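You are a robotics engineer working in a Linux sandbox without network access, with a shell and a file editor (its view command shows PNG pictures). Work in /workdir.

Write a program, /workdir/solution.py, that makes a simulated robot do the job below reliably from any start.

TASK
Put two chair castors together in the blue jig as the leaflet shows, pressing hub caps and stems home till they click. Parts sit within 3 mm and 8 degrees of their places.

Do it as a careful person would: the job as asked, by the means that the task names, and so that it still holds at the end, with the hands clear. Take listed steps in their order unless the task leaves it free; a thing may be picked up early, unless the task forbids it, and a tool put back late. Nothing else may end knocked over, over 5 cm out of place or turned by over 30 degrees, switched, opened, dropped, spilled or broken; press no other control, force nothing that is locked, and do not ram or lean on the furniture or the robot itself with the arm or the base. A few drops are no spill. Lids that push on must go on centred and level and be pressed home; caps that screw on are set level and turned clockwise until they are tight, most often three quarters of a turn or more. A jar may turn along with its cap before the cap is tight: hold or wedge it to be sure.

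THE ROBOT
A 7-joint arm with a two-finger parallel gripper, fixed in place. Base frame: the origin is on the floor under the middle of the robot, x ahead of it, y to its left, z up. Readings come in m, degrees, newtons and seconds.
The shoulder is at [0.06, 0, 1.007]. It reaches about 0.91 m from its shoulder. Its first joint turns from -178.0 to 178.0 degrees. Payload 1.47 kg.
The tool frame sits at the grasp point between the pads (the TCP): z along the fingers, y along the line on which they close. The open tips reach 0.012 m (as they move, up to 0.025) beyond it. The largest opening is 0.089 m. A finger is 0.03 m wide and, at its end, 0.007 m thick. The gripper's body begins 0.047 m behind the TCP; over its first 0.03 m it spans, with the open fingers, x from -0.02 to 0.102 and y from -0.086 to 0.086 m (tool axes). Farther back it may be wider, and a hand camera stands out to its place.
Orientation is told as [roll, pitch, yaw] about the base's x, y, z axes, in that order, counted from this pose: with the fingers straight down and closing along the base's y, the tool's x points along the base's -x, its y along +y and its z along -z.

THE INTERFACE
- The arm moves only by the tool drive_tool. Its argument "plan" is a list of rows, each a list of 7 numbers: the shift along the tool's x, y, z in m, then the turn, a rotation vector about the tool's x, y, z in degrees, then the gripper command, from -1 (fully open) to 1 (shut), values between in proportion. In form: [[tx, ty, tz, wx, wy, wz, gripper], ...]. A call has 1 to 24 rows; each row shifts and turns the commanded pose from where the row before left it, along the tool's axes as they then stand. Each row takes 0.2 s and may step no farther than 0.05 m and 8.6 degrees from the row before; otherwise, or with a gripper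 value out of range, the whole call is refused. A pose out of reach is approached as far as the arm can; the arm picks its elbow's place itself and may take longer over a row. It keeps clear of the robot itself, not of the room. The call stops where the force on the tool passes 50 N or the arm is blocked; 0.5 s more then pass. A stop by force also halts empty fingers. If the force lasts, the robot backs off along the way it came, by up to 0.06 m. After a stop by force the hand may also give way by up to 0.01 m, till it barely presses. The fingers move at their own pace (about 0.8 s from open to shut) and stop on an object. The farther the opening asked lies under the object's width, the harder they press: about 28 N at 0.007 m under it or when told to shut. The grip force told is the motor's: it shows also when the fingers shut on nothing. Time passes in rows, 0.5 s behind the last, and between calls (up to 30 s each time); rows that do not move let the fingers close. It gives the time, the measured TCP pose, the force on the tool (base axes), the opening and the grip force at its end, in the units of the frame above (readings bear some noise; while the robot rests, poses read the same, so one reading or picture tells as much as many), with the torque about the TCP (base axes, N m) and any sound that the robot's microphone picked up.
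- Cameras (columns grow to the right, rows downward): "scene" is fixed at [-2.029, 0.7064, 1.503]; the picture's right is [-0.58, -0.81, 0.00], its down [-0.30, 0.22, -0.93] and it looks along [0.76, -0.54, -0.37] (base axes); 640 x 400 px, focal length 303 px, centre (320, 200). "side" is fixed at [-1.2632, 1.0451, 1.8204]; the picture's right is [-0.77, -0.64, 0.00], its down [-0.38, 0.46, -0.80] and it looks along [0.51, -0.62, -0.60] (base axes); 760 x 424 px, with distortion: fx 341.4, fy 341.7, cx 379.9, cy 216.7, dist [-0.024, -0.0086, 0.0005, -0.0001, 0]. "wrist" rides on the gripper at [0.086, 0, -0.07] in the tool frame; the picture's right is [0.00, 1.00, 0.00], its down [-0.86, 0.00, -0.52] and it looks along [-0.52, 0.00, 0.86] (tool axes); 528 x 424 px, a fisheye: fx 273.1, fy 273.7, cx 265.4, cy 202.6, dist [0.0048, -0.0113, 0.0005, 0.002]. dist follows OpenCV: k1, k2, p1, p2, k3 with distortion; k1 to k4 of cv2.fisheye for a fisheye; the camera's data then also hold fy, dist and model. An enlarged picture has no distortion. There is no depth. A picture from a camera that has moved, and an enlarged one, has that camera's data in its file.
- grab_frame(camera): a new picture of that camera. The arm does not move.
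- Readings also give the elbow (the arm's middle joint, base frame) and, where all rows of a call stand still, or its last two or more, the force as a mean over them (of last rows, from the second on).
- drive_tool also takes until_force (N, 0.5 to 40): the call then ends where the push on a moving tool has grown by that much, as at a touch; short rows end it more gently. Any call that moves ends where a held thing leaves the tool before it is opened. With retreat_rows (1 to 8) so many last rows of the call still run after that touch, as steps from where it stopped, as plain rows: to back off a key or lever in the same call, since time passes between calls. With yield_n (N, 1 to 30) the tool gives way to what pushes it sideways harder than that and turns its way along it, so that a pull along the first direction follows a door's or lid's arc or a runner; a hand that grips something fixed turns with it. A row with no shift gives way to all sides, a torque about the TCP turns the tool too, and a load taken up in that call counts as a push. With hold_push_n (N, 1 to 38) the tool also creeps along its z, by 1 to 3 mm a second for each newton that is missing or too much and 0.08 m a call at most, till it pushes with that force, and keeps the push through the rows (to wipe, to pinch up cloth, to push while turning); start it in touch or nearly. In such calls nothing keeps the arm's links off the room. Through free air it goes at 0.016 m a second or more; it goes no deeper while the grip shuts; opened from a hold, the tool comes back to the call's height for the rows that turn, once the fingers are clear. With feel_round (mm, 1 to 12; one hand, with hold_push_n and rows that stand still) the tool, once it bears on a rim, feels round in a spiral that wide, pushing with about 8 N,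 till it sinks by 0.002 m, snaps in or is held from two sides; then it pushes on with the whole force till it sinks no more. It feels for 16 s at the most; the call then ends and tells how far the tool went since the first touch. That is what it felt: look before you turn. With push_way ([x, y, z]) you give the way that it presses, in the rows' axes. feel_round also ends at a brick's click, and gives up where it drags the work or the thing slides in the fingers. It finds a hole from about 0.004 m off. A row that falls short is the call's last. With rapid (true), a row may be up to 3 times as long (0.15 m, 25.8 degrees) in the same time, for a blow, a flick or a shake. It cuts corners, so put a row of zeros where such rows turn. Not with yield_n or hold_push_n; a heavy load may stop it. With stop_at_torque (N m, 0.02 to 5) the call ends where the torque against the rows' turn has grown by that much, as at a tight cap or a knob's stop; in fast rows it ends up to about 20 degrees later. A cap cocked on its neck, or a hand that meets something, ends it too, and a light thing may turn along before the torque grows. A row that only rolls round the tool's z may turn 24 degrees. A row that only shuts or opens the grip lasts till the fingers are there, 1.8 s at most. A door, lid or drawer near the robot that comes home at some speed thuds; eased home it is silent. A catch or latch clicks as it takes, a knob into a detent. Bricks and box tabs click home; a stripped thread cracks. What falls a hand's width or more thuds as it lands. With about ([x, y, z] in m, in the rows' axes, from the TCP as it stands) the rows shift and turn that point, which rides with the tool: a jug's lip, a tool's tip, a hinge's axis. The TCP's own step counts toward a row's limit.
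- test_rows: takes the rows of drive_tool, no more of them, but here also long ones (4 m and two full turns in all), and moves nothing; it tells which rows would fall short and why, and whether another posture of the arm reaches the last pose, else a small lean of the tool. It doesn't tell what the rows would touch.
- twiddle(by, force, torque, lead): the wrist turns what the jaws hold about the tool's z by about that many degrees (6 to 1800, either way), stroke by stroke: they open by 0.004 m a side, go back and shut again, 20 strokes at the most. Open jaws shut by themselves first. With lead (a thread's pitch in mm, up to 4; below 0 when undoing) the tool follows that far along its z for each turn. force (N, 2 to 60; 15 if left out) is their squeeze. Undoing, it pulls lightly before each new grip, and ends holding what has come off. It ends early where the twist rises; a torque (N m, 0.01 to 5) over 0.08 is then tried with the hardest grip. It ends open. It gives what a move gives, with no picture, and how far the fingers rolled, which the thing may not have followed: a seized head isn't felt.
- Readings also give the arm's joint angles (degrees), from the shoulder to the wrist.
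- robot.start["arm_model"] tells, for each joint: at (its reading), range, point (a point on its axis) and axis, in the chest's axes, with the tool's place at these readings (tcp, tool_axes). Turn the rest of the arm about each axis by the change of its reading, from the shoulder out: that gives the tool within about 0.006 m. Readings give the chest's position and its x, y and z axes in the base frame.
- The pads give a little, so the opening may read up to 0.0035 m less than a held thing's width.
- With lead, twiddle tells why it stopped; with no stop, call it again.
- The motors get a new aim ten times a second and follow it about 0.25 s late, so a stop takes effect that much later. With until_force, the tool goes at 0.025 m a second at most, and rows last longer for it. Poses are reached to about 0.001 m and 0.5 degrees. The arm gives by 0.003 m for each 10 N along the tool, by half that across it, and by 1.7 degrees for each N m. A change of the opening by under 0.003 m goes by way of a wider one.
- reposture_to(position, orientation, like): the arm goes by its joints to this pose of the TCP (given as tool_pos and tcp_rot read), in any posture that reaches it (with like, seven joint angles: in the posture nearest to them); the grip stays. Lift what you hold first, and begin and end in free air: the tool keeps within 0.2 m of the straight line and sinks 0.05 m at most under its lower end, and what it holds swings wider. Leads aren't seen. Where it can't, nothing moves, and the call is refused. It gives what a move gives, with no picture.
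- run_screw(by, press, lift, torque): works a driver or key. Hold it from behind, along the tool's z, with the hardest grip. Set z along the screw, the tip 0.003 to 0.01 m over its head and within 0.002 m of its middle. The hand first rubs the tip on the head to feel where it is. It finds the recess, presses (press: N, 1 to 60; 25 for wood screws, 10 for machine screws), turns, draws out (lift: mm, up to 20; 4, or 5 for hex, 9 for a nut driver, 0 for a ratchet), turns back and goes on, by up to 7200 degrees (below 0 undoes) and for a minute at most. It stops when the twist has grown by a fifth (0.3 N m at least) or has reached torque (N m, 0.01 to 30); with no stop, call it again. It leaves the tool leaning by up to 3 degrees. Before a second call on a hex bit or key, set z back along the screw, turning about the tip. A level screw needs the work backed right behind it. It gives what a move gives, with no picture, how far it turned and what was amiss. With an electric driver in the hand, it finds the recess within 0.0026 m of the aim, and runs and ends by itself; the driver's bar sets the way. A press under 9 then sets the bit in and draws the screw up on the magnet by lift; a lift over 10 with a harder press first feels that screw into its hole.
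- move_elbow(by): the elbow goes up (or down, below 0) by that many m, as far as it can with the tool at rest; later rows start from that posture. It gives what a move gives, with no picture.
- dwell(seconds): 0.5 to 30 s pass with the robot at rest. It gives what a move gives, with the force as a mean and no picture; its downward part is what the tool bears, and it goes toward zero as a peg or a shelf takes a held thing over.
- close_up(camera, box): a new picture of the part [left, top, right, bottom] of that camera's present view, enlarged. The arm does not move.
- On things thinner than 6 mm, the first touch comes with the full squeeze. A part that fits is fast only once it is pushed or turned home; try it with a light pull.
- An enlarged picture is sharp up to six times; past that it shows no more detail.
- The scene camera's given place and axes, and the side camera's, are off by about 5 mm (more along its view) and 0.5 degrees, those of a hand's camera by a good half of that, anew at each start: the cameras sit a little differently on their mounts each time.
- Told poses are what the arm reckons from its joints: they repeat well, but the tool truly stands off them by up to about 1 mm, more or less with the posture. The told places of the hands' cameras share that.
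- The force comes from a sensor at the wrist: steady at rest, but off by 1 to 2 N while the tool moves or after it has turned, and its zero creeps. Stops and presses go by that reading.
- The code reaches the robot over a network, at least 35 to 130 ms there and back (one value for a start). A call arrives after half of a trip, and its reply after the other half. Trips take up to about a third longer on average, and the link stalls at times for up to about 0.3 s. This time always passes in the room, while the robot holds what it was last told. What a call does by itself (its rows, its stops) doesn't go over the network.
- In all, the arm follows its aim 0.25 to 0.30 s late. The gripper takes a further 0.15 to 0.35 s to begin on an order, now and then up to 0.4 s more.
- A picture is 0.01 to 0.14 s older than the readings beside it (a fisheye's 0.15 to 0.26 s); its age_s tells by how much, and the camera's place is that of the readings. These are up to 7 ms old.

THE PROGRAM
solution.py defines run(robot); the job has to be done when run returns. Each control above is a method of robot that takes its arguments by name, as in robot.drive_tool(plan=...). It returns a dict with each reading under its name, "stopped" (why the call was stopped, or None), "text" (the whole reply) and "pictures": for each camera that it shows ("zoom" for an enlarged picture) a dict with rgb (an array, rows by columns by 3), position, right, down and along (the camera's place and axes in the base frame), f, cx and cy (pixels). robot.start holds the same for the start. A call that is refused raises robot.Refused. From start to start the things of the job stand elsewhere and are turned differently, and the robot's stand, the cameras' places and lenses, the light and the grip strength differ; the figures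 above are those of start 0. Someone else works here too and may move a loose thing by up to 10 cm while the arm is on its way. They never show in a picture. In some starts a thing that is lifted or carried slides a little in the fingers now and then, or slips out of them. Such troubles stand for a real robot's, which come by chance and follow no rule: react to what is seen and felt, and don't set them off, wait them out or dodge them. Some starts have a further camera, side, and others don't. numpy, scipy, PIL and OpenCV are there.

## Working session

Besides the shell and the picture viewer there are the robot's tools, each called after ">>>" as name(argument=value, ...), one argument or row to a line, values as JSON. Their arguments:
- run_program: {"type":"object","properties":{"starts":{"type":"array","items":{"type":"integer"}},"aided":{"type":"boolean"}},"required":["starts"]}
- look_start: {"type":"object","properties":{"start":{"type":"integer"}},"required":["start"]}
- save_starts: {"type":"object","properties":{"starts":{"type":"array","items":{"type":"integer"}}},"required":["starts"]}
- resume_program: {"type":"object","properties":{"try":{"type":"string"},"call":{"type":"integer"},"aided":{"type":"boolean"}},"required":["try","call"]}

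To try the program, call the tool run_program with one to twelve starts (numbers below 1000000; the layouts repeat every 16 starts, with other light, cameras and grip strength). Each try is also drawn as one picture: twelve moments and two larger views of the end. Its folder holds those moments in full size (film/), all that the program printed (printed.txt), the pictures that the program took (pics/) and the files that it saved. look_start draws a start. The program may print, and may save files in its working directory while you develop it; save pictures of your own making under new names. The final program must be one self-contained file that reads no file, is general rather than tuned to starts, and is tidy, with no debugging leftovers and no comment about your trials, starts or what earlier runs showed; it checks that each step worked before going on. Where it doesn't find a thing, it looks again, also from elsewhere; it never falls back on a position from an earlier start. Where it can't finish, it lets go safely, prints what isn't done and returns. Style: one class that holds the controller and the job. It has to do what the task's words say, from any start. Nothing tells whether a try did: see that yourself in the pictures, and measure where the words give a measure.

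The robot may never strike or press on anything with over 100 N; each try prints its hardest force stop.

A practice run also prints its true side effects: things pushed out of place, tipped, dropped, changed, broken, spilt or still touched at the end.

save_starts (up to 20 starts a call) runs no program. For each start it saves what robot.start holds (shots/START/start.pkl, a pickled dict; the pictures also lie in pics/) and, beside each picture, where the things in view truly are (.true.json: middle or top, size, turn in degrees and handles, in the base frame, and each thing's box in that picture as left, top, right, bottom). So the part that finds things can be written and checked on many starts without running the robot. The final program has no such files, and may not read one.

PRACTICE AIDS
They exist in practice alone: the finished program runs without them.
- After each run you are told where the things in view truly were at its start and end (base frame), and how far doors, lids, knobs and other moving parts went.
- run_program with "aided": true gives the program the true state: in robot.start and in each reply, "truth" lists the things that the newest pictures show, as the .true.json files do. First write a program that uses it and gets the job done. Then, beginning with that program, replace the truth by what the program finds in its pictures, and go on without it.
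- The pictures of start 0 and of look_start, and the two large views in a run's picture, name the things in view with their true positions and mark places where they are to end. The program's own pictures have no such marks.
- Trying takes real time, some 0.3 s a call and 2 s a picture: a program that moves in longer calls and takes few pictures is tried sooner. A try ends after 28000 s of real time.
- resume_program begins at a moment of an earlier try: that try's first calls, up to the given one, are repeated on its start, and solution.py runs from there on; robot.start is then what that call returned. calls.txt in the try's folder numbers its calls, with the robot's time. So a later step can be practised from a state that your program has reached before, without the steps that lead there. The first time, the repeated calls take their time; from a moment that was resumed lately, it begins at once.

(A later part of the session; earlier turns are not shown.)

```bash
            if best.merit > 10 - 0.15 * abs(tilt) - 3 * rank - 1:
                continue
            ends = {yaw: self.rate_hand(self.release_pose(kind, kind.hand_on(step.pose, grip, yaw, tilt), step.floor),
                                        [kind.width, kind.width + 7], there) for yaw in yaws}
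            for yaw, margin in product(yaws, (12, 6)):
                end = max(yaws, key=ends.get) if kind.round else yaw
                tool = kind.hand_on(part.pose, grip, yaw, tilt)
                merits = self.rate_hand(tool, [kind.width, kind.width + margin], around), ends[end]
                merit = sum(merits) - 3 * rank - 0.6 * (12 - margin)
                if min(merits) > -12 and merit > best.merit:
                    best = SimpleNamespace(merit=merit, kind=kind, held=inv(tool) @ part.pose, width=kind.width,
                                           opening=kind.width + margin, note=(rank, yaw, tilt, margin, end),
                                           end=kind.hand_on(step.pose, grip, end, tilt))
        log("   grip %.1f" % best.merit, getattr(best, "note", None))
        return best if best.merit > -np.inf else None

    def free_spots(self):
        """Places on the table with the most room round them."""
        things = carry(inv(self.jig), np.vstack([self.obstacles(), self.clutter]))[:, :2]
        spots = grid(0.3, 0.02)[:, :2]
        spots = spots[((spots > self.area[0] + 0.05) & (spots < self.area[1] - [0.05, 0])).all(1)]
        room = KDTree(things).query(spots)[0]
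        spots = carry(self.jig, np.column_stack([spots, np.full(len(spots), -JIG_HEIGHT * MM)]))
        far = np.maximum(norm((spots - self.shoulder)[:, :2], axis=1) - 0.55, 0)
        return spots[np.argsort(0.1 * far - room)[:6]]

    def choose_turn(self, part, around):
        """The best way to take a part that cannot be fitted as it lies, so as to lay it down better."""
        kind, best = part.kind, SimpleNamespace(merit=-np.inf)
        leans = [turn(Y * y) @ turn(X * x) @ DOWN for x in range(-24, 25, 6) for y in range(-27, 52, 6)
                 if np.hypot(x / 24, y / (27 if y < 0 else 51)) < 1.02]
        for (handle, width), yaw, tilt, margin in product(kind.handles, range(0, 360, 15), range(0, 360, 8), (12, 6)):
            pose = part.pose @ handle @ spin(Z, yaw) @ spin(Y, tilt) @ frame(axes=DOWN)
            if pose[2, 2] > -0.55 or abs(pose[2, 1]) > 0.45:
                continue
            across = np.clip(35 * pose[2, 0], -11, 11)
            depth = np.clip((pose[2, 3] - kind.lowest(part.pose)) / MM - 1 - (15 - abs(across)) * abs(pose[2, 0]), 0, 8)
            tool = pose @ shift(across, 0, min(depth / -pose[2, 2], 8) - finger_tip(width))
            held = inv(tool) @ part.pose
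            lean = min(leans, key=lambda axes: -(axes @ held[:3, :3])[2, 2])
            gain = angle_between(part.pose[:3, 2], Z) - angle_between(lean @ held[:3, 2], Z)
            rating = self.rate_hand(tool, [width, width + margin], around)
            merit = rating + 0.4 * gain - 0.6 * (12 - margin) - 20 * abs(pose[2, 1]) + 3 * min(depth / -pose[2, 2] - 3.5, 0)
            if rating > -14 and merit > best.merit:
                best = SimpleNamespace(merit=merit, kind=kind, held=held, width=width, opening=width + margin, lean=lean,
                                       note=(yaw, tilt, round(gain), round(angle_between(tool[:3, 2], -Z)), round(depth, 1)))
        log("   turn %.1f" % best.merit, getattr(best, "note", None))
        if best.merit == -np.inf:
            raise Stuck(f"there is no room to grip the {kind.name}")
        return best

    # ------------------------------------------------------------ handling

    def set_gap(self, gap):
        self.command = grip_command(gap)
        self.note(self.robot.drive_tool(plan=[[0.0] * 6 + [self.command]]))

    def underside(self, tool):
        """The height of the lowest point of the hand and of what it holds."""
        hand = carry(tool, corners(PALM + fingers(18) + fingers(self.gap)))[:, 2].min()
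        return min(hand, self.grip.kind.lowest(tool @ self.grip.held)) if self.grip else hand

    def hovering(self, tool):
        """A tool pose raised till it clears the parts and the jig."""
        return frame(Z * max(0, self.table + 0.088 - self.underside(tool))) @ tool

    def travel(self, goal, settle=0):
        """Goes up, over and down to a pose."""
        speed = 0.12 if self.grip else 0.2
        for pose in (self.hovering(self.tool), self.hovering(goal)):
            self.move(pose, speed)
        self.move(goal, speed, settle)

    def take(self, part, grip):
        """Grips and lifts a part; tells whether that worked."""
        self.last_place = middle_of(part)
        self.trail = [self.last_place]
        self.command = grip_command(80)
        self.travel(self.hovering(part.pose @ inv(grip.held)), settle=2)
        if self.confirm(part, self.zoom(middle_of(part), 0.055)) < 0.3:
            return False
        tool = part.pose @ inv(grip.held)
        self.set_gap(grip.opening)
        self.move(shift(z=40) @ tool, speed=0.1)
        self.move(tool, speed=0.025, until_force=5)
        miss = (inv(tool) @ self.tool)[:3, 3] / MM
        if norm(miss) < 3:
            self.set_gap(0)
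        log("   take: miss", miss, "gap %.1f" % self.gap, self.reply["wrist_force"])
        if norm(miss) >= 3 or abs(self.gap - grip.width) > 3:
            self.set_gap(grip.opening)
            self.move(self.hovering(self.tool), speed=0.1)
            return False
        grip.held = shift(-miss[0], 0, -miss[2]) @ grip.held
        self.grip = grip
        self.forget(part)
        self.move(shift(z=15) @ self.tool, speed=0.04)
        return True

    def release(self):
        """Opens the fingers a little and draws them up."""
        self.grip = None
        self.set_gap(self.gap + 7)
        self.move(self.hovering(self.tool), speed=0.08)

    def lay_down(self, lean):
        """Sets the held part down on a free place, with the tool's axes leaning as given."""
        grip, around = self.grip, np.vstack([self.obstacles(), self.clutter])

        def tool_at(spot, yaw):
            tool = frame(axes=turn(Z * yaw) @ lean)
            tool = frame(spot - carry(tool @ grip.held, grip.kind.middle)) @ tool
            return frame(Z * (self.table + 1 * MM - self.underside(tool))) @ tool

        def merit(tool):
            top_toward_robot = (tool @ grip.held)[:2, 2] @ unit(self.shoulder - tool[:3, 3])[:2]
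            return self.rate_hand(tool, [grip.width, grip.opening], around) + 4 * top_toward_robot

        tool = max((tool_at(spot, yaw) for spot in self.free_spots() for yaw in range(0, 360, 20)), key=merit)
        log("   lay down", carry(inv(self.jig), tool[:3, 3]) / MM, "merit %.1f" % merit(tool))
        self.travel(self.hovering(tool))
        self.move(shift(z=25) @ tool, speed=0.08)
        self.move(shift(z=-1) @ tool, speed=0.015, until_force=4)
        self.release()

    def check_hold(self):
        """Measures how the part sits in the fingers."""
        grip, kind = self.grip, self.grip.kind
        pose, screens = self.tool @ grip.held, placed(fingers(self.gap), self.tool)
        view = self.zoom(carry(pose, kind.middle), 0.05)
        pivot = self.tool @ shift(z=finger_tip(self.gap) - 5)
        fits = []
        for swing in (0, 12, -12, 24, -24):
            guess = pivot @ spin(Y, swing) @ inv(pivot) @ pose
            guess = inv(self.tool) @ search(view, kind.solids, [guess], 0.012, screens, (Z, 0.3 * np.cross(Z, self.tool[:3, 1])))
            step, (quality,) = fit_edges([(view, kind.solids, screens, lambda s: self.tool @ nudged(guess, s))],
                                         [2, 0.4, 2, 0.5, 3, 1], (10, 8, 6, 4, 3, 2))
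            fits.append((quality, nudged(guess, step)))
            if quality > 0.6:
                break
        quality, held = max(fits, key=lambda fit: fit[0])
        log("   hold", (held - grip.held)[:3, 3] / MM, rotation_vector(held[:3, :3] @ grip.held[:3, :3].T), "q %.2f gap %.1f" % (quality, self.gap))
        self.keep("hold", view, kind, self.tool @ held, screens)
        if quality > 0.4:
            grip.held = held

    def aligned(self, seat):
        """The tool pose that puts the held part on a seat."""
        grip, axes = self.grip, self.grip.end[:3, :3] @ self.grip.held[:3, :3]
        swing = Rotation.align_vectors(seat[:3, grip.kind.axes].T, axes[:, grip.kind.axes].T)[0]
        return frame(seat[:3, 3], swing.as_matrix() @ axes) @ inv(grip.held)

    def insert(self, step):
        """Brings the held part over its pocket or axle, or before its socket, and feels it in."""
        kind = step.kind
        if kind.name == "stem":
            out, across, depth = -self.jig[:3, 1], (self.jig[:3, 0], Z), 18
        else:
            out, across = Z, self.jig[:3, :2].T
            depth = 4 if kind.name == "axle" else 54 - (step.pose[2, 3] - self.jig[2, 3]) / MM
        for aside in np.array([(0, 0), (0, 0), (2, 0), (-2, 0), (0, 2), (0, -2)]) @ across * MM:
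            seat = frame(aside) @ step.pose
            before = frame(out * (depth + 5) * MM) @ seat
            self.travel(self.hovering(self.aligned(before)), settle=2)
            self.check_hold()
            self.move(shift(z=8) @ self.aligned(before), speed=0.08)
            self.move(self.aligned(before), speed=0.02, until_force=5)
            goal = self.aligned(seat)
            self.move(goal if kind.name == "stem" else self.release_pose(kind, goal, step.floor), speed=0.01, until_force=6)
            left = (self.tool - goal)[:3, 3] @ out / MM
            if left > depth - 6 and self.reply["stopped"] or kind.name == "stem" and not self.clicked:
                self.check_hold()
                left = (self.tool - self.aligned(seat))[:3, 3] @ out / MM
            log("   insert: left %.1f of %.1f" % (left, depth), self.reply["wrist_force"], bool(self.reply["stopped"]), self.clicked)
            if left < depth - min(4, 0.55 * depth) or self.clicked:
                return True
            self.move(frame(out * 8 * MM) @ self.tool, speed=0.03)
        return False

    def press(self, way, start):
        """Presses on from a pose in touch until the part clicks."""
        for further in (3, 6, 9, 12, 15):
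            if self.clicked or np.array(self.reply["wrist_force"]) @ -way > 35:
                break
            self.move(frame(way * 3 * MM) @ self.tool, speed=0.01, until_force=30)
            log("   press", further, (self.tool - start)[:3, 3] / MM, self.reply["wrist_force"], self.clicked)

    def press_down(self, point):
        """Presses on a point with the shut finger tips."""
        def pose(tilt):
            return (frame(point) @ spin(Z, self.yaw) @ spin(Y, tilt) @ frame(axes=DOWN)
                    @ shift(12 * bool(tilt), 0, -finger_tip(0)))
        tool = pose(next((tilt for tilt in (0, 6, 12) if self.spare_reach(shift(z=60) @ pose(tilt)) > 0.01), 18))
        self.set_gap(0)
        self.travel(shift(z=14) @ tool)
        self.move(tool, speed=0.01, until_force=5)
        self.press(-Z, tool)
        self.move(self.hovering(self.tool), speed=0.08)

    def inspect(self, step):
        """Tells whether a picture shows a step's part on its seat."""
        kind = step.kind
        view = self.look_down(middle_of(step), 0.19, 0.055)
        screens = [solid for solid in self.screens() if distance([solid], middle_of(step)[None])[0] > 1 * MM or solid.profile is None]
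        pose, quality = refine(view, kind.solids, step.pose, [2, 2, 2, 1, 1, 2], screens, (10, 8, 6, 4, 3, 2))
        miss = (inv(step.pose) @ pose)[:3, 3] / MM
        log("   inspect", miss, "%.1f q %.2f" % (kind.turned(pose, step.pose), quality))
        self.keep("inspect", view, kind, pose, screens)
        return quality > 0.5 and norm(miss) < 2.5 and kind.turned(pose, step.pose) < 5

    def keep(self, *things):
        pass

    # ------------------------------------------------------------ the job

    def prepare(self):
        self.find_jig()
        self.calibrate()
        self.grey = np.median(log_colour(self.wide_view(), 1.0)[-30:, 200:330], axis=(0, 1))
        self.last_place = self.jig[:3, 3]
        self.steps = [Step(KINDS[name], self.jig @ station @ seat, floor) for name, seat, floor in STEPS for station in STATIONS]
        self.survey()

    def try_step(self, step):
        """One try at a step; tells whether its part is then in place."""
        part = self.locate(step.kind)
        if part is None:
            return False
        around = self.surroundings(part)
        grip = self.choose_grip(part, step, around)
        if grip is None:
            grip = self.choose_turn(part, around)
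            if self.take(part, grip):
                self.lay_down(grip.lean)
            return False
        self.clicked = False
        if not self.take(part, grip):
            return False
        if not self.insert(step):
            self.lay_down(turn(Z * -heading(self.tool[:3, 1])) @ self.tool[:3, :3])
            return False
        if step.kind.name == "stem":
            self.press(self.jig[:3, 1], self.tool)
        self.release()
        if step.kind.name == "cap" and not self.clicked:
            self.press_down(carry(step.pose, Z * 12 * MM))
        return self.inspect(step)

    def work(self):
        self.prepare()
        while len(self.fitted) < len(self.steps):
            step = next(step for step in self.steps if step not in self.fitted)
            step.tries += 1
            log(step.kind.name, step.tries, "t=%.0f" % self.reply["t"])
            if step.tries > 8:
                raise Stuck(f"the {step.kind.name} would not go in")
            try:
                if self.try_step(step):
                    self.fitted.append(step)
            except Dropped:
                log("   DROPPED", carry(inv(self.jig), self.tool[:3, 3]) / MM, "gap %.1f" % self.gap)
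                self.grip = None
                self.robot.dwell(seconds=1.0)


class Step:
    def __init__(self, kind, pose, floor):
        self.kind, self.pose, self.floor, self.tries = kind, pose, floor, 0
E
sed -i 's/^from scipy.spatial.transform import Rotation/from scipy.spatial import KDTree\nfrom scipy.spatial.transform import Rotation/' src/a_lib.py
cat > src/x_dev.py <<'E'


import pickle, time, traceback
np.set_printoptions(precision=1,suppress=True,linewidth=200)
_log=open('log.txt','w')
def log(*a): print(*a,file=_log,flush=True)
class Spy:
    def __init__(s,robot):
        s.robot=robot; s.start=robot.start; s.Refused=robot.Refused; s.n=0; s.f=open('spy.txt','w')
    def __getattr__(s,name):
        def call(**k):
            r=getattr(s.robot,name)(**k); s.n+=1
            if 'tool_pos' in r:
                opt={a:b for a,b in k.items() if a!='plan'}
                print(s.n,name,len(k.get('plan',[])),opt,'t',r['t'],r['tool_pos'],r['tcp_rot'],'F',r['wrist_force'],'gap',r['finger_gap'],r.get('heard',''),(r['stopped'] or '')[:70],file=s.f,flush=True)
                if r.get('heard','snap')!='snap' or (r['stopped'] and not opt): log('      !',s.n,(r['stopped'] or '')[:70],r.get('heard',''))
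            return r
        return call
class Dev(CastorJob):
    kept=[]; DROP=0; drop_now=False
    def keep(s,tag,view,kind,pose,screens):
        v=SimpleNamespace(**vars(view)); v.maps={}
        s.kept.append((tag,v,kind.name,pose,s.tool,s.gap,s.robot.n))
    def look_down(s,*a):
        v=super().look_down(*a)
        if a[1]>0.25: s.keep('look',v,KINDS['cap'],np.eye(4),())
        return v
    def try_step(s,step):
        log('  call',s.robot.n)
        s.states.append((s.robot.n,s.jig,s.mount,s.grey,[(p.kind.name,p.pose,p.merit) for p in s.parts],[(p.kind.name,p.pose) for p in s.fitted]))
        return super().try_step(step)
    def insert(s,step):
        if not hasattr(step,'tested') and s.rng.random()<s.DROP:
            step.tested=True
            up=s.hovering(s.tool); goal=s.hovering(s.aligned(step.pose@shift(y=-23*(step.kind.name=='stem')))); share=s.rng.uniform(-0.3,1.1)
            if share<0: s.move(shift(z=share*150)@up,0.12); s.grip=None; s.set_gap(s.gap+10)
            else:
                s.move(up,0.12); a,b=s.coordinates(up),s.coordinates(goal)
                d=0.06/norm(b[:3]-a[:3]); at=lambda f: tool_frame(*np.split(a+np.clip(f,0,1)*(b-a),2))
                s.move(at(share-d),0.12); s.grip=None; s.command=grip_command(s.gap+12); s.move(at(share+d),0.12)
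            s.trail.append(s.tool[:3,3]); log('   test drop %.2f'%share); raise Dropped
        step.tested=True
        return super().insert(step)
def run(robot):
    j=Dev(Spy(robot)); j.states=[]; t=time.time(); j.rng=np.random.default_rng(int(robot.start['pictures']['wrist']['rgb'].sum())+SEED); j.DROP=DROP
    try: j.work(); print('done',[st.tries for st in j.steps])
    except Exception as e: log(traceback.format_exc()); print('FAILED',repr(e))
    log('real %.0f cpu %.0f'%(time.time()-t,time.process_time()))
    pickle.dump(dict(kept=j.kept,states=j.states),open('log.pkl','wb'))
E
cat > mk.sh <<'E'
cd /workdir/src; cat a_lib.py b_models.py b_spot.py c_job0.py d_job1.py x_dev.py > ../solution.py; echo "DROP=${1:-0}; SEED=${2:-0}" >> ../solution.py; cd /tmp; python -c "exec(open('/workdir/solution.py').read())"
E
bash mk.sh; echo "log=print" >> dev/env.py
cat > /tmp/g.py <<'E'
exec(open('/workdir/dev/env.py').read()); exec(open('/workdir/dev/data.py').read())
np.set_printoptions(precision=1)
for s in eval(sys.argv[1]):
    d=gathered(s); st=pickle.load(open(f'shots/{s}/start.pkl','rb'))
    j=CastorJob(SimpleNamespace(start=st)); j.jig=d['jig']; j.table=j.jig[2,3]-0.016; j.yaw=heading(j.jig[:3,0])-90
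    j.grey=np.median(log_colour(d['tiles'][0][2],1)[-30:,200:330],axis=(0,1))
    j.steps=[Step(KINDS[name], j.jig @ station @ seat, floor) for name, seat, floor in STEPS for station in STATIONS]
    j.look_down=lambda p,*a: min((t[1] for t in d['tiles']),key=lambda v:norm((v.pose[:3,3]-p-V*0.07)[:2]))
    t=time.time(); out=[]; log=lambda *a: out.append(a)
    j.survey(); T=truth(s)
    miss=[(k,t) for k,p,t in T if not any(q.kind.name==k and norm((q.pose-p)[:2,3])<0.004 for q in j.parts)]
    print('start',s,len(j.parts),'missed',miss,'%.0fs'%(time.time()-t),end=' '); t=time.time()
    for step in j.steps:
        if not j.loose(step.kind): continue
        part=j.loose(step.kind)[0]; part.pose=j.settled(part.kind,part.pose)
        j.overview=j.look_down(middle_of(part))
        g=j.choose_grip(part,step,j.surroundings(part))
        if g is None or g.merit<2: print(step.kind.name,out[-1],end='; ')
        j.forget(part); j.fitted.append(step)
    print('%.0fs'%(time.time()-t),carry(inv(j.jig),j.free_spots()[0])*1000)
E
(python /tmp/g.py "STARTS[:8]" > /tmp/o1 2>&1 & python /tmp/g.py "STARTS[8:]" > /tmp/o2 2>&1; wait); cat /tmp/o1 /tmp/o2
```

```text
   pressed: left [-0.14  0.69  0.5 ] [-0.1, -0.6, 7.7] None
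   pressed: left [ 0.28 -0.68 -3.  ] [-0.6, -0.4, 3.7] None
   pressed: left [-0.33  0.18  2.01] [-3.4, -4.5, 12.7] None
   pressed: left [0.4  1.31 0.31] [-1.7, -2.0, 10.2] snap
   pressed: left [0.13 1.21 0.57] [-0.7, -2.5, 8.3] None
   pressed: left [0.24 0.63 0.38] [-1.4, -2.0, 9.4] snap
   pressed: left [1.53 0.85 0.52] [-0.4, -1.7, 10.0] None
   pressed: left [1.13 1.26 0.33] [-2.6, -2.5, 12.5] snap
   pressed: left [-0.59  0.8   0.06] [-0.9, -0.9, 7.6] snap
   pressed: left [0.47 0.76 0.46] [-1.4, -1.3, 8.5] snap
   pressed: left [-0.06  0.88  0.33] [-0.6, -2.2, 7.9] None
   pressed: left [0.7  0.85 0.23] [-1.2, -1.6, 7.3] None
start 0 14 missed [] 15s disc ('   grip 1.0', (0, -90, -6, 12, -180)); cap ('   grip 1.7', (0, -60, 24, 12, -90)); cap ('   grip -4.7', (0, 90, 12, 12, -90)); 8s [ 240. -160.  -16.]
start 1 14 missed [] 16s 5s [-200. -160.  -16.]
start 2 14 missed [] 18s 5s [ 220. -140.  -16.]
start 19 13 missed [('wheel', 0)] 17s body ('   grip 0.5', (0, -90, 30, 12, -90)); disc ('   grip -2.5', (0, -90, -18, 12, -180)); cap ('   grip -inf', None); 6s [ 220. -180.  -16.]
start 4 14 missed [] 19s 5s [-180. -160.  -16.]
start 5 14 missed [] 16s cap ('   grip 0.4', (0, -75, 24, 12, -90)); 5s [ 240. -140.  -16.]
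start 6 14 missed [('cap', 0)] 15s body ('   grip 1.5', (0, -90, 24, 12, -90)); disc ('   grip 0.7', (0, -90, -6, 12, -180)); cap ('   grip -inf', None); 7s [ 200. -160.  -16.]
start 7 14 missed [] 15s cap ('   grip -inf', None); 6s [ 240. -140.  -16.]
start 8 14 missed [] 16s wheel ('   grip -4.4', (1, -180, 12, 12, -90)); cap ('   grip -inf', None); 8s [-240. -120.  -16.]
start 9 14 missed [] 15s 4s [-220. -160.  -16.]
start 10 14 missed [] 15s 5s [-220. -180.  -16.]
start 11 14 missed [] 14s 5s [ 240. -120.  -16.]
start 12 14 missed [] 15s 4s [-220. -160.  -16.]
start 13 14 missed [] 17s 6s [-200. -160.  -16.]
start 14 14 missed [] 13s 4s [ 220. -160.  -16.]
start 15 14 missed [('cap', 0)] 15s disc ('   grip 0.6', (0, -90, -6, 12, -180)); cap ('   grip -inf', None); 7s [ 240. -160.  -16.]
```

```bash
cd /workdir && cat mk.sh && wc -l src/*.py && cat src/a_lib.py
```

```text
cd /workdir/src; cat a_lib.py b_models.py b_spot.py c_job0.py d_job1.py x_dev.py > ../solution.py; echo "DROP=${1:-0}; SEED=${2:-0}" >> ../solution.py; cd /tmp; python -c "exec(open('/workdir/solution.py').read())"
  322 src/a_lib.py
   59 src/b_models.py
  158 src/b_spot.py
  183 src/c_job0.py
  472 src/d_job1.py
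   17 src/x_ctl.py
   49 src/x_dev.py
   21 src/x_gather.py
 1281 total
"""Puts two twin-wheel chair castors together in the blue jig.

Everything is found with the wrist camera, by fitting the edges of simple solid models to
enlarged pictures. Poses are 4x4 matrices in the base frame, lengths are in metres except
in the model tables, and angles are in degrees.
"""
from itertools import product
from types import SimpleNamespace

import cv2
import numpy as np
from numpy.linalg import inv, norm
from scipy.spatial import KDTree
from scipy.spatial.transform import Rotation

MM = 0.001
X, Y, Z = np.eye(3)
DOWN = np.diag([-1.0, 1.0, -1.0])  # the tool's axes at roll, pitch and yaw zero


# ---------------------------------------------------------------- frames

def turn(vector):
    return Rotation.from_rotvec(np.asarray(vector, float), degrees=True).as_matrix()


def rotation_vector(axes):
    return Rotation.from_matrix(axes).as_rotvec(degrees=True)


def frame(origin=(0, 0, 0), axes=np.eye(3)):
    pose = np.eye(4)
    pose[:3, :3], pose[:3, 3] = axes, origin
    return pose


def shift(x=0.0, y=0.0, z=0.0):
    """A plain shift, given in mm."""
    return frame(np.array([x, y, z]) * MM)


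def spin(axis, angle):
    return frame(axes=turn(axis * angle))


def carry(pose, points):
    return np.asarray(points) @ pose[:3, :3].T + pose[:3, 3]


def nudged(pose, step):
    """A pose shifted (mm) and turned about its own origin (degrees), both in base axes."""
    return frame(pose[:3, 3] + step[:3] * MM, turn(step[3:]) @ pose[:3, :3])


def unit(vectors):
    return vectors / (norm(vectors, axis=-1, keepdims=True) + 1e-12)


def angle_between(a, b):
    return np.degrees(np.arccos(np.clip(unit(a) @ unit(b), -1, 1)))


def heading(vector):
    return np.degrees(np.arctan2(vector[1], vector[0]))


def tool_frame(position, angles):
    return frame(position, Rotation.from_euler("xyz", angles, degrees=True).as_matrix() @ DOWN)


def grid(reach, step, axes=(X, Y)):
    """Offsets on a square grid that reaches so far along two axes."""
    ticks = np.arange(-np.ceil(reach / step), np.ceil(reach / step) + 1) * step
    return (ticks[:, None, None] * axes[0] + ticks[:, None] * axes[1]).reshape(-1, 3)


# ---------------------------------------------------------------- solids (sizes in mm)

def box(low, high):
    low, high = np.array(low) * MM, np.array(high) * MM
    return SimpleNamespace(pose=frame((low + high) / 2), half=np.abs(high - low) / 2, profile=None)


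def lathe(profile, pose=np.eye(4), arc=None):
    """Solid of revolution about z; profile lists the (radius, z) corners of its section."""
    profile = np.array(profile, float)
    low = np.array([-profile[:, 0].max(), profile[:, 1].min()]) - 1
    size = np.array([profile[:, 0].max(), profile[:, 1].max()]) + 1 - low
    section = np.zeros(np.ceil(size[::-1] * 20).astype(int), np.uint8)
    for mirror in (1, -1):
        corners = np.round((profile * [mirror, 1] - low) * 20).astype(np.int32)
        cv2.fillPoly(section, [corners], 1)
    field = (cv2.distanceTransform(1 - section, cv2.DIST_L2, 5)
             - cv2.distanceTransform(section, cv2.DIST_L2, 5)) * MM / 20
    return SimpleNamespace(pose=pose, profile=profile * MM, field=field, low=low * MM,
                           arc=None if arc is None else np.radians(arc))


def ring(radius, pose):
    """A bare circle, for a rim or a seam that shows in pictures."""
    return lathe([(0, 0), (radius, 0), (0, 0.01)], pose)


def placed(solids, pose):
    return [SimpleNamespace(**{**vars(s), "pose": pose @ s.pose}) for s in solids]


def distance(solids, points):
    """Distance of points from a set of solids, below zero inside them."""
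    nearest = np.full(points.shape[:-1], np.inf)
    for s in solids:
        p = (points - s.pose[:3, 3]) @ s.pose[:3, :3]
        if s.profile is None:
            q = np.abs(p) - s.half
            d = norm(np.maximum(q, 0), axis=-1) + np.minimum(q.max(-1), 0)
        else:
            r = np.hypot(p[..., 0], p[..., 1])
            cell = (np.stack([r, p[..., 2]], -1) - s.low) * 20 / MM
            index = np.clip(np.round(cell), 0, np.array(s.field.shape[::-1]) - 1)
            d = s.field[index[..., 1].astype(int), index[..., 0].astype(int)]
            d = d + norm(cell - index, axis=-1) * MM / 20
            if s.arc is not None:
                beyond = np.abs(np.arctan2(p[..., 1], p[..., 0]) - s.arc.mean()) - np.ptp(s.arc) / 2
                d = np.where(beyond > 0, np.hypot(np.maximum(d, 0), r * beyond), d)
        nearest = np.minimum(nearest, d)
    return nearest


def edges_of(solid, eye, spacing):
    """Points and tangents on a solid's creases and on its outline as seen from eye."""
    lines, points, tangents = [], [], []
    if solid.profile is None:
        for k in range(3):
            for a, b in ((1, 1), (1, -1), (-1, 1), (-1, -1)):
                lines.append([np.roll([end, a, b], k) * solid.half for end in (-1, 1)])
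    else:
        eye = carry(inv(solid.pose), eye)
        first, last = (-np.pi, np.pi) if solid.arc is None else solid.arc
        for (r, z), (r2, z2) in zip(solid.profile, np.roll(solid.profile, -1, 0)):
            if r > 0:
                n = max(8, int(r * (last - first) / spacing))
                a = first + (np.arange(n) + 0.5) / n * (last - first)
                points.append(np.column_stack([r * np.cos(a), r * np.sin(a), np.full(n, z)]))
                tangents.append(np.column_stack([-np.sin(a), np.cos(a), np.zeros(n)]))
            if min(r, r2) > 0 and abs(z2 - z) > 2 * spacing:
                angles = [] if solid.arc is None else list(solid.arc)
                ratio = (r + (eye[2] - z) * (r2 - r) / (z2 - z)) / (np.hypot(*eye[:2]) + 1e-9)
                if abs(ratio) < 1 and z2 > z:
                    both = np.arctan2(eye[1], eye[0]) + np.array([-1, 1]) * np.arccos(ratio)
                    angles += [a for a in (both + np.pi) % (2 * np.pi) - np.pi if first <= a <= last]
                lines += [[np.array([q * np.cos(a), q * np.sin(a), h]) for q, h in ((r, z), (r2, z2))]
                          for a in angles]
    for a, b in lines:
        n = int(norm(b - a) / spacing)
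        points.append(a + (b - a) * ((np.arange(n) + 0.5) / max(n, 1))[:, None])
        tangents.append(np.tile(unit(b - a), (n, 1)))
    return carry(solid.pose, np.vstack(points)), np.vstack(tangents) @ solid.pose[:3, :3].T


def visible_edges(solids, eye, spacing, screens=()):
    """The edge points of solids that neither they nor the screens hide from eye."""
    points, tangents = (np.vstack(a) for a in zip(*(edges_of(s, eye, spacing) for s in solids)))
    for blockers, steps, depth in ((solids, np.r_[0, np.geomspace(0.4, 70, 40)], -0.12),
                                   (screens, np.arange(1, 90, 2), 0)):
        rays = points[:, None] + unit(eye - points)[:, None] * steps[:, None] * MM
        seen = distance(blockers, rays).min(1, initial=np.inf) > depth * MM
        points, tangents = points[seen], tangents[seen]
    return points, tangents


# ---------------------------------------------------------------- pictures

def make_view(picture, pose):
    """A picture with its lens and its camera's pose (x right, y down, z along the view)."""
    return SimpleNamespace(
        rgb=picture.get("rgb"), pose=pose, maps={},
        focal=np.array([picture["f"], picture.get("fy", picture["f"])]),
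        centre=np.array([picture["cx"], picture["cy"]]) - 0.5,
        fisheye=picture["dist"] if picture.get("model") == "fisheye" else None)


def project(view, points):
    p = (np.asarray(points) - view.pose[:3, 3]) @ view.pose[:3, :3]
    if view.fisheye is None:
        return p[..., :2] / np.maximum(p[..., 2:], 1e-3) * view.focal + view.centre
    r = np.hypot(p[..., 0], p[..., 1]) + 1e-12
    angle = np.arctan2(r, p[..., 2])
    bent = angle * np.polyval([*view.fisheye[::-1], 1], angle ** 2)
    return p[..., :2] * (bent / r)[..., None] * view.focal + view.centre


def in_picture(view, pixels, margin=0):
    return ((pixels > margin) & (pixels < np.array(view.rgb.shape[1::-1]) - 1 - margin)).all(-1)


def pixel_size(view, point):
    return (point - view.pose[:3, 3]) @ view.pose[:3, 2] / view.focal[0]


def sample(image, pixels):
    """Interpolated values of an image at any array of pixels, zero outside it."""
    flat = pixels.reshape(-1, 2)
    padded = np.zeros((len(flat) // 1024 + 1, 1024, 2), np.float32)
    padded.reshape(-1, 2)[:len(flat)] = flat
    values = cv2.remap(image, padded, None, cv2.INTER_LINEAR)
    return values.reshape(-1, *image.shape[2:])[:len(flat)].reshape(pixels.shape[:-1] + image.shape[2:])


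def log_colour(view, blur):
    """Brightness, redness and blueness of each pixel, on a log scale."""
    image = np.log(cv2.GaussianBlur(view.rgb.astype(np.float32), (0, 0), blur) + 12)
    grey = image.mean(-1, keepdims=True)
    return np.dstack([grey, (image - grey)[..., ::2]])


def edge_maps(view, blur):
    """Colour gradients, their noise level, and edge directions as doubled angles."""
    if blur not in view.maps:
        image = log_colour(view, blur)
        gx, gy = (cv2.Sobel(image, cv2.CV_32F, *d, ksize=1) / 2 for d in ((1, 0), (0, 1)))
        xx, yy, xy = (gx * gx).sum(-1), (gy * gy).sum(-1), (gx * gy).sum(-1)
        noise = max(np.sqrt(np.median(xx + yy)), 0.002 / blur)
        ways = np.dstack([xx - yy, 2 * xy]) / (xx + yy + (3 * noise) ** 2)[..., None]
        view.maps[blur] = SimpleNamespace(gx=gx, gy=gy, noise=noise, ways=ways.astype(np.float32))
    return view.maps[blur]


def normals_at(view, points, tangents):
    pixels = project(view, points)
    along = unit(project(view, points + tangents * 0.1 * MM) - pixels)
    return pixels, np.stack([-along[..., 1], along[..., 0]], -1)


def edge_score(view, points, tangents, shifts, blur):
    """For each shift of the model edges, how well the picture's edges lie along them (-1 to 1)."""
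    middle = points + shifts.mean(0)
    dx, dy = (project(view, middle + tangents * 0.1 * MM) - project(view, middle)).T
    lengths = np.hypot(dx, dy) + 1e-9
    doubled = np.float32([dy ** 2 - dx ** 2, -2 * dx * dy] / lengths / (lengths.sum() + 1e-9)).T
    x, y, z = (np.add.outer(np.float32(shifts @ axis), np.float32((points - view.pose[:3, 3]) @ axis))
               for axis in view.pose[:3, :3].T * np.r_[view.focal, 1][:, None])
    pixels = np.dstack([x / z + np.float32(view.centre[0]), y / z + np.float32(view.centre[1])])
    return sample(edge_maps(view, blur).ways, pixels).reshape(len(shifts), -1) @ doubled.ravel()


def nearest_edges(view, points, tangents, reach):
    """Across each model edge point, the picture's edge: its pixel, normal and weight."""
    maps = edge_maps(view, 1.0)
    pixels, normals = normals_at(view, points, tangents)
    steps = np.arange(-reach - 0.5, reach + 0.6, 0.5)
    strip = pixels[:, None] + normals[:, None] * steps[:, None]
    slope = 0
    for aside in (-1.5, 0, 1.5):
        at = strip + (normals[:, ::-1] * [aside, -aside])[:, None]
        slope = slope + sample(maps.gx, at) * normals[:, None, :1] + sample(maps.gy, at) * normals[:, None, 1:]
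    strength = norm(slope, axis=-1) / 3 / maps.noise
    left, mid, right = strength[:, :-2], strength[:, 1:-1], strength[:, 2:]
    merit = np.sqrt(mid) * np.exp(-(steps[1:-1] / reach) ** 2) * ((mid > left) & (mid >= right))
    best = np.arange(len(points)), merit.argmax(1)
    left, mid, right = left[best], mid[best], right[best]
    offset = steps[1:-1][best[1]] + np.clip((left - right) / (left - 2 * mid + right - 1e-9), -1, 1) / 4
    weight = np.clip((mid - 1.5) / 3, 0, 1) * (merit[best] > 0) * in_picture(view, pixels, reach + 3)
    return pixels + normals * offset[:, None], normals, weight


def model_edges(view, solids, pose, screens=(), spacing=None):
    """A model's edges that show in a view, in the model's own frame."""
    back = inv(pose)
    spacing = spacing or max(0.6 * MM, 4 * pixel_size(view, pose[:3, 3]))
    points, tangents = visible_edges(solids, carry(back, view.pose[:3, 3]), spacing, placed(screens, back))
    shown = in_picture(view, project(view, carry(pose, points)))
    return points[shown], tangents[shown]


def search(view, solids, poses, reach, screens=(), axes=(X, Y)):
    """The best match of a model, at one of several poses shifted up to reach along two axes."""
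    size = pixel_size(view, poses[0][:3, 3])
    step = max(size * 1.5, reach / 20)
    blur = round(max(1.0, 0.7 * step / size), 1)
    shifts, best = grid(reach, step, axes), (-np.inf, None)
    for pose in poses:
        points, tangents = model_edges(view, solids, pose, screens, max(1.5 * MM, 5 * size))
        scores = edge_score(view, carry(pose, points), tangents @ pose[:3, :3].T, shifts, blur)
        if scores.max() > best[0]:
            best = (scores.max(), frame(shifts[scores.argmax()]) @ pose)
    return best[1]


def fit_edges(terms, slack, reaches=(6, 4, 2.5, 2), step=None):
    """Fits models to pictures. A term is (view, solids, screens, place), where place turns the
    unknowns into the model's pose; slack tells how far each unknown may be from zero.

    Returns the unknowns and, for each term, the share of its edges that the picture bears out."""
    slack = np.maximum(np.array(slack, float), 1e-3)
    step = np.zeros(len(slack)) if step is None else step
    edges = [model_edges(view, solids, place(step), screens) for view, solids, screens, place in terms]

    def misses(step):
        return [((project(view, carry(place(step), points)) - pixels) * normals).sum(1)
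                for (view, _, _, place), (points, _), (pixels, normals, _) in zip(terms, edges, found)]

    for reach in reaches:
        found = [nearest_edges(view, carry(place(step), points), tangents @ place(step)[:3, :3].T, reach)
                 for (view, _, _, place), (points, tangents) in zip(terms, edges)]
        weight = np.concatenate([f[2] for f in found])
        miss = np.concatenate(misses(step))
        slopes = np.column_stack([(np.concatenate(misses(step + d)) - miss) / 0.01
                                  for d in np.eye(len(step)) * 0.01])
        for _ in range(5):
            w = 0.1 * weight / (1 + (miss / (0.3 * reach)) ** 2) ** 2
            change = -np.linalg.solve(slopes.T * w @ slopes + np.diag(slack ** -2),
                                      slopes.T @ (w * miss) + step / slack ** 2)
            step, miss = step + change, miss + slopes @ change
    return step, [np.sum(f[2] * (np.abs(m) < 1.2)) / max(len(m), 30) for f, m in zip(found, misses(step))]


def refine(view, solids, pose, slack, screens=(), reaches=(6, 4, 2.5, 2)):
    """A model's pose fitted to one picture, and how well it fits (0 to 1)."""
    step, (quality,) = fit_edges([(view, solids, screens, lambda s: nudged(pose, s))], slack, reaches)
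    return nudged(pose, step), quality
```

```bash
cd /workdir && cat src/b_models.py src/b_spot.py
```

```text
# ---------------------------------------------------------------- the hand

def finger_tip(gap):
    """How far the finger tips stand beyond the TCP at an opening (both in mm)."""
    return np.sqrt(55 ** 2 - (gap / 2 - 9) ** 2) - 30


def pad_face(gap, side):
    end = finger_tip(gap) - 1.45
    return [box((-14.6, side * gap / 2, end - 37.25), (14.6, side * (gap / 2 + 0.01), end))]


def fingers(gap):
    tip = finger_tip(gap)
    return [box((-half, side * gap / 2, tip - top), (half, side * (gap / 2 + thick), tip - end))
            for side in (-1, 1)
            for half, thick, end, top in ((15, 7, 0, 12), (16, 12, 12, 36), (17, 22, 36, 75))]


PALM = [box((-20, -86, -77), (102, 86, -47)), box((-50, -60, -260), (105, 60, -77))]


def corners(boxes):
    return np.vstack([carry(b.pose, np.array(list(product((-1, 1), repeat=3))) * b.half) for b in boxes])


def grip_command(gap):
    """The gripper command for an opening in mm; zero asks for the full squeeze."""
    return float(np.clip((44.4 - gap) / 44.6, -1, 1)) if gap else 1.0


# ---------------------------------------------------------------- the jig and the parts
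# The jig's origin is the middle of its top; x runs along it and y from the posts to the backstops.

JIG_HEIGHT = 16
STATIONS = [shift(-70, 10), shift(50, 10)]
STATION = [box((-12, 28.5, 0), (11, 39.8, 36)), box((2, -55.5, 0), (7.5, -48, 25)),
           box((30, -55.5, 0), (35.5, -48, 25)), ring(11.9, np.eye(4))]
MARKS = [*[ring(4, shift(x, y, 1.3)) for x in (-113, 113) for y in (-51, 51)],
         *[solid for station in STATIONS for solid in placed(STATION, station)]]
JIG = [box((-121.6, -60, -JIG_HEIGHT), (121.6, 60, 0)), *MARKS]
JIG_POINTS = np.vstack([edges_of(solid, X, 2 * MM)[0] for solid in JIG] + [grid(0.06, 0.003) * [2, 1, 1]])

ALONG_Y = spin(X, -90)
SOCKET = shift(19.1, 0, 5.5) @ ALONG_Y
AXLE = [lathe([(0, 0), (10.2, 0), (11, 0.8), (11, 4), (4, 4), (4, 56.6), (2.8, 57.8), (0, 57.8)])]
WHEEL = [lathe([(4.25, 0), (26, 0), (27.5, 1.5), (27.5, 16.5), (26, 18), (23, 18), (21, 16), (14, 16),
                (12, 18), (5.3, 18), (4.25, 17)])]
BODY = [lathe([(4.25, 0), (21, 0), (21, 5.8), (5.2, 5.8), (4.25, 4.8)]),
        lathe([(29, -8), (32.1, -8), (32.1, 18.8), (29, 18.8)], arc=(-40, 40)),
        lathe([(6.8, -57.8), (10.4, -57.8), (10.4, -30), (7.7, -27.2), (0, -27.2), (0, -38),
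               (5.25, -38), (5.25, -56.4)], SOCKET),
        box((8.9, -28, 0.3), (28.9, 0, 5.5))]
DISC = [lathe([(4.25, 0), (15, 0), (15, 5), (5.3, 5), (4.25, 4)])]
CAP = [lathe([(0, 0), (11, 0), (11, 10.4), (9.5, 12), (0, 12)])]
STEM = [lathe([(0, -28), (4, -28), (5.55, -26.4), (5.55, -22.5), (5.55, -19.9), (5.55, -2.7), (8.1, -2.7),
               (8.1, 0), (5, 0), (5, 16.7), (3.8, 17.9), (0, 17.9)], ALONG_Y)]




# ---------------------------------------------------------------- the kinds of part

class Kind:
    """A kind of part, upright in its own frame (the stem lies along y). Sizes are in mm.

    axes: those of its axes whose direction matters; two_sided: whether it fits either way up
    middle: a point amid it; probes: points in it that show its tint
    tint, spread: its brightness, redness and blueness against the hand's grey, and how far each may be off
    height: how far over the table it is laid out; tumbles: the turns about x and y that it may lie in otherwise
    grips: where the finger tips may meet it to fit it, the surest first; width: the opening there
    handles: the frames and widths of round stretches by which it can be turned over
    """

    def __init__(self, name, solids, middle, probes, height, tumbles, grips, width, handles,
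                 tint=(0, 0, 0), spread=(2, 0.18, 0.18), axes=(2,), two_sided=False):
        self.name, self.solids, self.axes, self.two_sided = name, solids, list(axes), two_sided
        self.middle, self.probes = np.array(middle) * MM, np.array(probes) * MM
        self.tint, self.spread = np.array(tint), np.array(spread)
        self.grips, self.width, self.handles = [shift(*grip) for grip in grips], width, handles
        self.round = self.axes == [2]
        self.points = np.vstack([edges_of(solid, X, 2 * MM)[0] for solid in solids])
        self.levels = np.array([0, 12 * MM, JIG_HEIGHT * MM, self.lowest(shift(z=height))])
        self.laid_out = [(shift(z=height), 360 if self.round else 10)]
        self.tumbled = [(frame(-Z * self.lowest(pose)) @ pose, 360 if self.round and x % 180 == 0 else 12)
                        for x, y in tumbles for pose in [spin(X, x) @ spin(Y, y)]]

    def lowest(self, pose):
        return carry(pose, self.points)[:, 2].min()

    def turned(self, pose, other):
        return max(angle_between(pose[:3, k], other[:3, k]) for k in self.axes)

    def hand_on(self, pose, grip, yaw, tilt):
        """The tool pose that grips it for fitting. A tilted hand takes it near the pads' lower corner."""
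        across = np.clip(0.6 * tilt, -9, 9)
        rise = (15 - abs(across)) * np.sin(np.radians(abs(tilt)))
        return (pose @ grip @ shift(z=rise) @ spin(Z, yaw) @ spin(Y, tilt) @ frame(axes=DOWN)
                @ shift(across, 0, -finger_tip(self.width)))


def cross(radius, z):
    return [(radius, 0, z), (-radius, 0, z), (0, radius, z), (0, -radius, z)]


def tipped(first, last):
    return [(x, 0) for x in range(first, last + 1, 15)]


KINDS = {kind.name: kind for kind in (
    Kind("axle", AXLE, middle=(0, 0, 20), probes=cross(8, 3), height=0, tumbles=tipped(0, 120) + [(97, 0)],
         grips=[(0, 0, 26)], width=8, handles=[(shift(z=30), 8)]),
    Kind("wheel", WHEEL, middle=(0, 0, 9), probes=cross(17, 14), height=0, tumbles=tipped(0, 90),
         grips=[(0, 0, 4), (0, 0, 8)], width=55, handles=[(shift(z=9), 55)], two_sided=True),
    Kind("body", BODY, middle=(5, -15, 5), probes=[*cross(13, 4), (19, -25, 4), (19, -45, 6)], height=22.5,
         tumbles=list(product(range(-60, 61, 20), range(-170, 171, 20))),
         grips=[(5.5, 0, -6), (5.5, 0, 0.8)], width=53, handles=[(shift(y=-43) @ SOCKET, 21)],
         tint=(-1.5, 0, 0), spread=(1.25, 0.2, 0.2), axes=(0, 2)),
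    Kind("disc", DISC, middle=(0, 0, 2.5), probes=cross(10, 3), height=20, tumbles=tipped(0, 90),
         grips=[(0, 0, -5), (0, 0, 0.8)], width=30, handles=[(shift(z=2.5), 30)],
         tint=(-0.3, 0.6, -0.5), spread=(1, 0.3, 0.35), two_sided=True),
    Kind("cap", CAP, middle=(0, 0, 6), probes=cross(7, 7), height=0, tumbles=tipped(0, 180),
         grips=[(0, 0, 1.2)], width=22, handles=[(shift(z=5.5), 22)],
         tint=(-0.2, 0.15, -0.42), spread=(1, 0.17, 0.3)),
    Kind("stem", STEM, middle=(0, -5, 0), probes=[(0, y, 0) for y in (-5, -15, 5, 13)], height=28,
         tumbles=tipped(-90, 90), grips=[(0, -37, -9), (0, -30, -4.5)], width=11,
         handles=[(shift(y=-14) @ ALONG_Y, 11)], axes=(1,)))}

# The leaflet's steps: the part, its seat in a station, and the height that the finger tips must stay over.
STEPS = [("axle", shift(z=-4), 0), ("wheel", shift(), 0), ("body", shift(z=18), 18), ("disc", shift(z=24), 24),
         ("wheel", shift(z=29), 37), ("cap", shift(z=47), 47), ("stem", shift(19.1, -57.8, 23.5), 0)]


def middle_of(part):
    return carry(part.pose, part.kind.middle)


def apart(one, other):
    return norm((middle_of(one) - middle_of(other))[:2])


def on_level(view, pixels, height):
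    """Where the rays through pixels of an enlarged picture meet a level plane."""
    rays = np.concatenate([(pixels - view.centre) / view.focal, np.ones_like(pixels[..., :1])], -1)
    rays = rays @ view.pose[:3, :3].T
    return view.pose[:3, 3] + rays * (height - view.pose[2, 3]) / np.minimum(rays[..., 2:], -0.2)


def likeness(view, kind, pose, blur=1.0, screens=()):
    """How well a picture shows a part at a pose, from 0 to 1; a stem must show its brass ring."""
    eye = carry(inv(pose), view.pose[:3, 3])
    points, tangents = visible_edges(kind.solids, eye, 1.5 * MM, placed(screens, inv(pose)))
    score = edge_score(view, carry(pose, points), tangents @ pose[:3, :3].T, np.zeros((1, 3)), blur)[0]
    if kind.name == "stem":
        round_it = np.array([turn(Y * a) @ unit(eye * [1, 0, 1]) for a in range(-50, 51, 25)]) * 5.5
        bands = carry(pose, (round_it + np.array([-25, -21.2, -16])[:, None, None] * Y) * MM)
        yellow = (sample(log_colour(view, 1.0), project(view, bands)) @ [0, 1, -1]).mean(1)
        score += np.clip(yellow @ [-0.5, 1, -0.5], 0, 0.4) - 0.15
    return score


def rough_poses(view, kind, lies, floor, grey):
    """Poses, the likeliest first, at which a picture has the tint and about the edges of a part."""
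    size = pixel_size(view, on_level(view, view.centre, floor))
    pace = max(2, round(1.8 * MM / size))
    blur = round(0.55 * pace, 1)
    tinted = np.float32((np.abs(log_colour(view, 2.0) - grey - kind.tint) < kind.spread).all(-1))
    edgy = cv2.GaussianBlur(norm(edge_maps(view, blur).ways, axis=-1), (0, 0), 7 * MM / size) > 0.1
    pixels = np.argwhere((tinted * edgy)[::pace, ::pace])[:, ::-1] * float(pace)
    cells = (pixels * size // 0.07) @ [1, 100]
    found = []
    for cell, (lie, yaw_step) in product(np.unique(cells), lies):
        spots = on_level(view, pixels[cells == cell], floor + carry(lie, kind.probes[0])[2])
        outlines = {}
        for yaw in range(0, 360, yaw_step):
            pose = spin(Z, yaw) @ lie
            probes = carry(pose, kind.probes)
            origins = spots - probes[0]
            origins = origins[sample(tinted, project(view, origins[:, None] + probes)).min(1) > 0.5]
            if not len(origins):
                continue
            if yaw // 90 not in outlines:
                eye = carry(inv(pose), view.pose[:3, 3] - origins.mean(0))
                outlines[yaw // 90] = visible_edges(kind.solids, eye, 3 * MM)
            points, tangents = outlines[yaw // 90]
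            edges = carry(pose, points), tangents @ pose[:3, :3].T
            rough = edge_score(view, *(e[::len(e) // 24 + 1] for e in edges), origins, blur)
            origins = origins[np.argsort(-rough)[:40]]
            scores = edge_score(view, *edges, origins, blur)
            while scores.max() > 0.22:
                best = origins[scores.argmax()]
                found.append((scores.max(), frame(best) @ pose))
                scores[norm(origins - best, axis=1) < 0.015] = 0
    return [pose for _, pose in sorted(found, key=lambda f: -f[0])[:600]]


def spot(view, kind, lies, floor, grey):
    """The parts of a kind that an enlarged picture may show, each with its merit, the best first."""
    tried, parts, lean = [], [], 0 if lies is kind.laid_out else 5
    for pose in rough_poses(view, kind, lies, floor, grey):
        here = [other for other in tried if norm(carry(other - pose, kind.middle)) < 0.02]
        if len(tried) > 11 + 3 * lean or len(here) > 2 + lean or any(kind.turned(pose, other) < 25 for other in here):
            continue
        tried.append(pose)
        pose, quality = refine(view, kind.solids, search(view, kind.solids, [pose], 5 * MM),
                               [3, 3, 6, lean, lean, 4], reaches=(5, 4, 3, 2, 2))
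        parts.append(SimpleNamespace(kind=kind, pose=pose, merit=(likeness(view, kind, pose) + quality) / 2))
    return sorted(parts, key=lambda part: -part.merit)


def off_colour(view, table, grey):
    """Points on the boards, boxes and whatever else a picture shows to differ in colour from the table."""
    pixels = np.mgrid[:view.rgb.shape[1]:4, :view.rgb.shape[0]:4].reshape(2, -1).T * 1.0
    colour = sample(log_colour(view, 1.5), pixels) - grey
    odd = (norm(colour[:, 1:], axis=1) > 0.17) | (colour[:, 0] > np.median(colour[:, 0]) + 0.5)
    wood = (np.abs(colour[odd, 1:] - [0.2, -0.22]) < 0.18).all(1)
    return on_level(view, pixels[odd], table + np.where(wood, 12, 19)[:, None] * MM)
```

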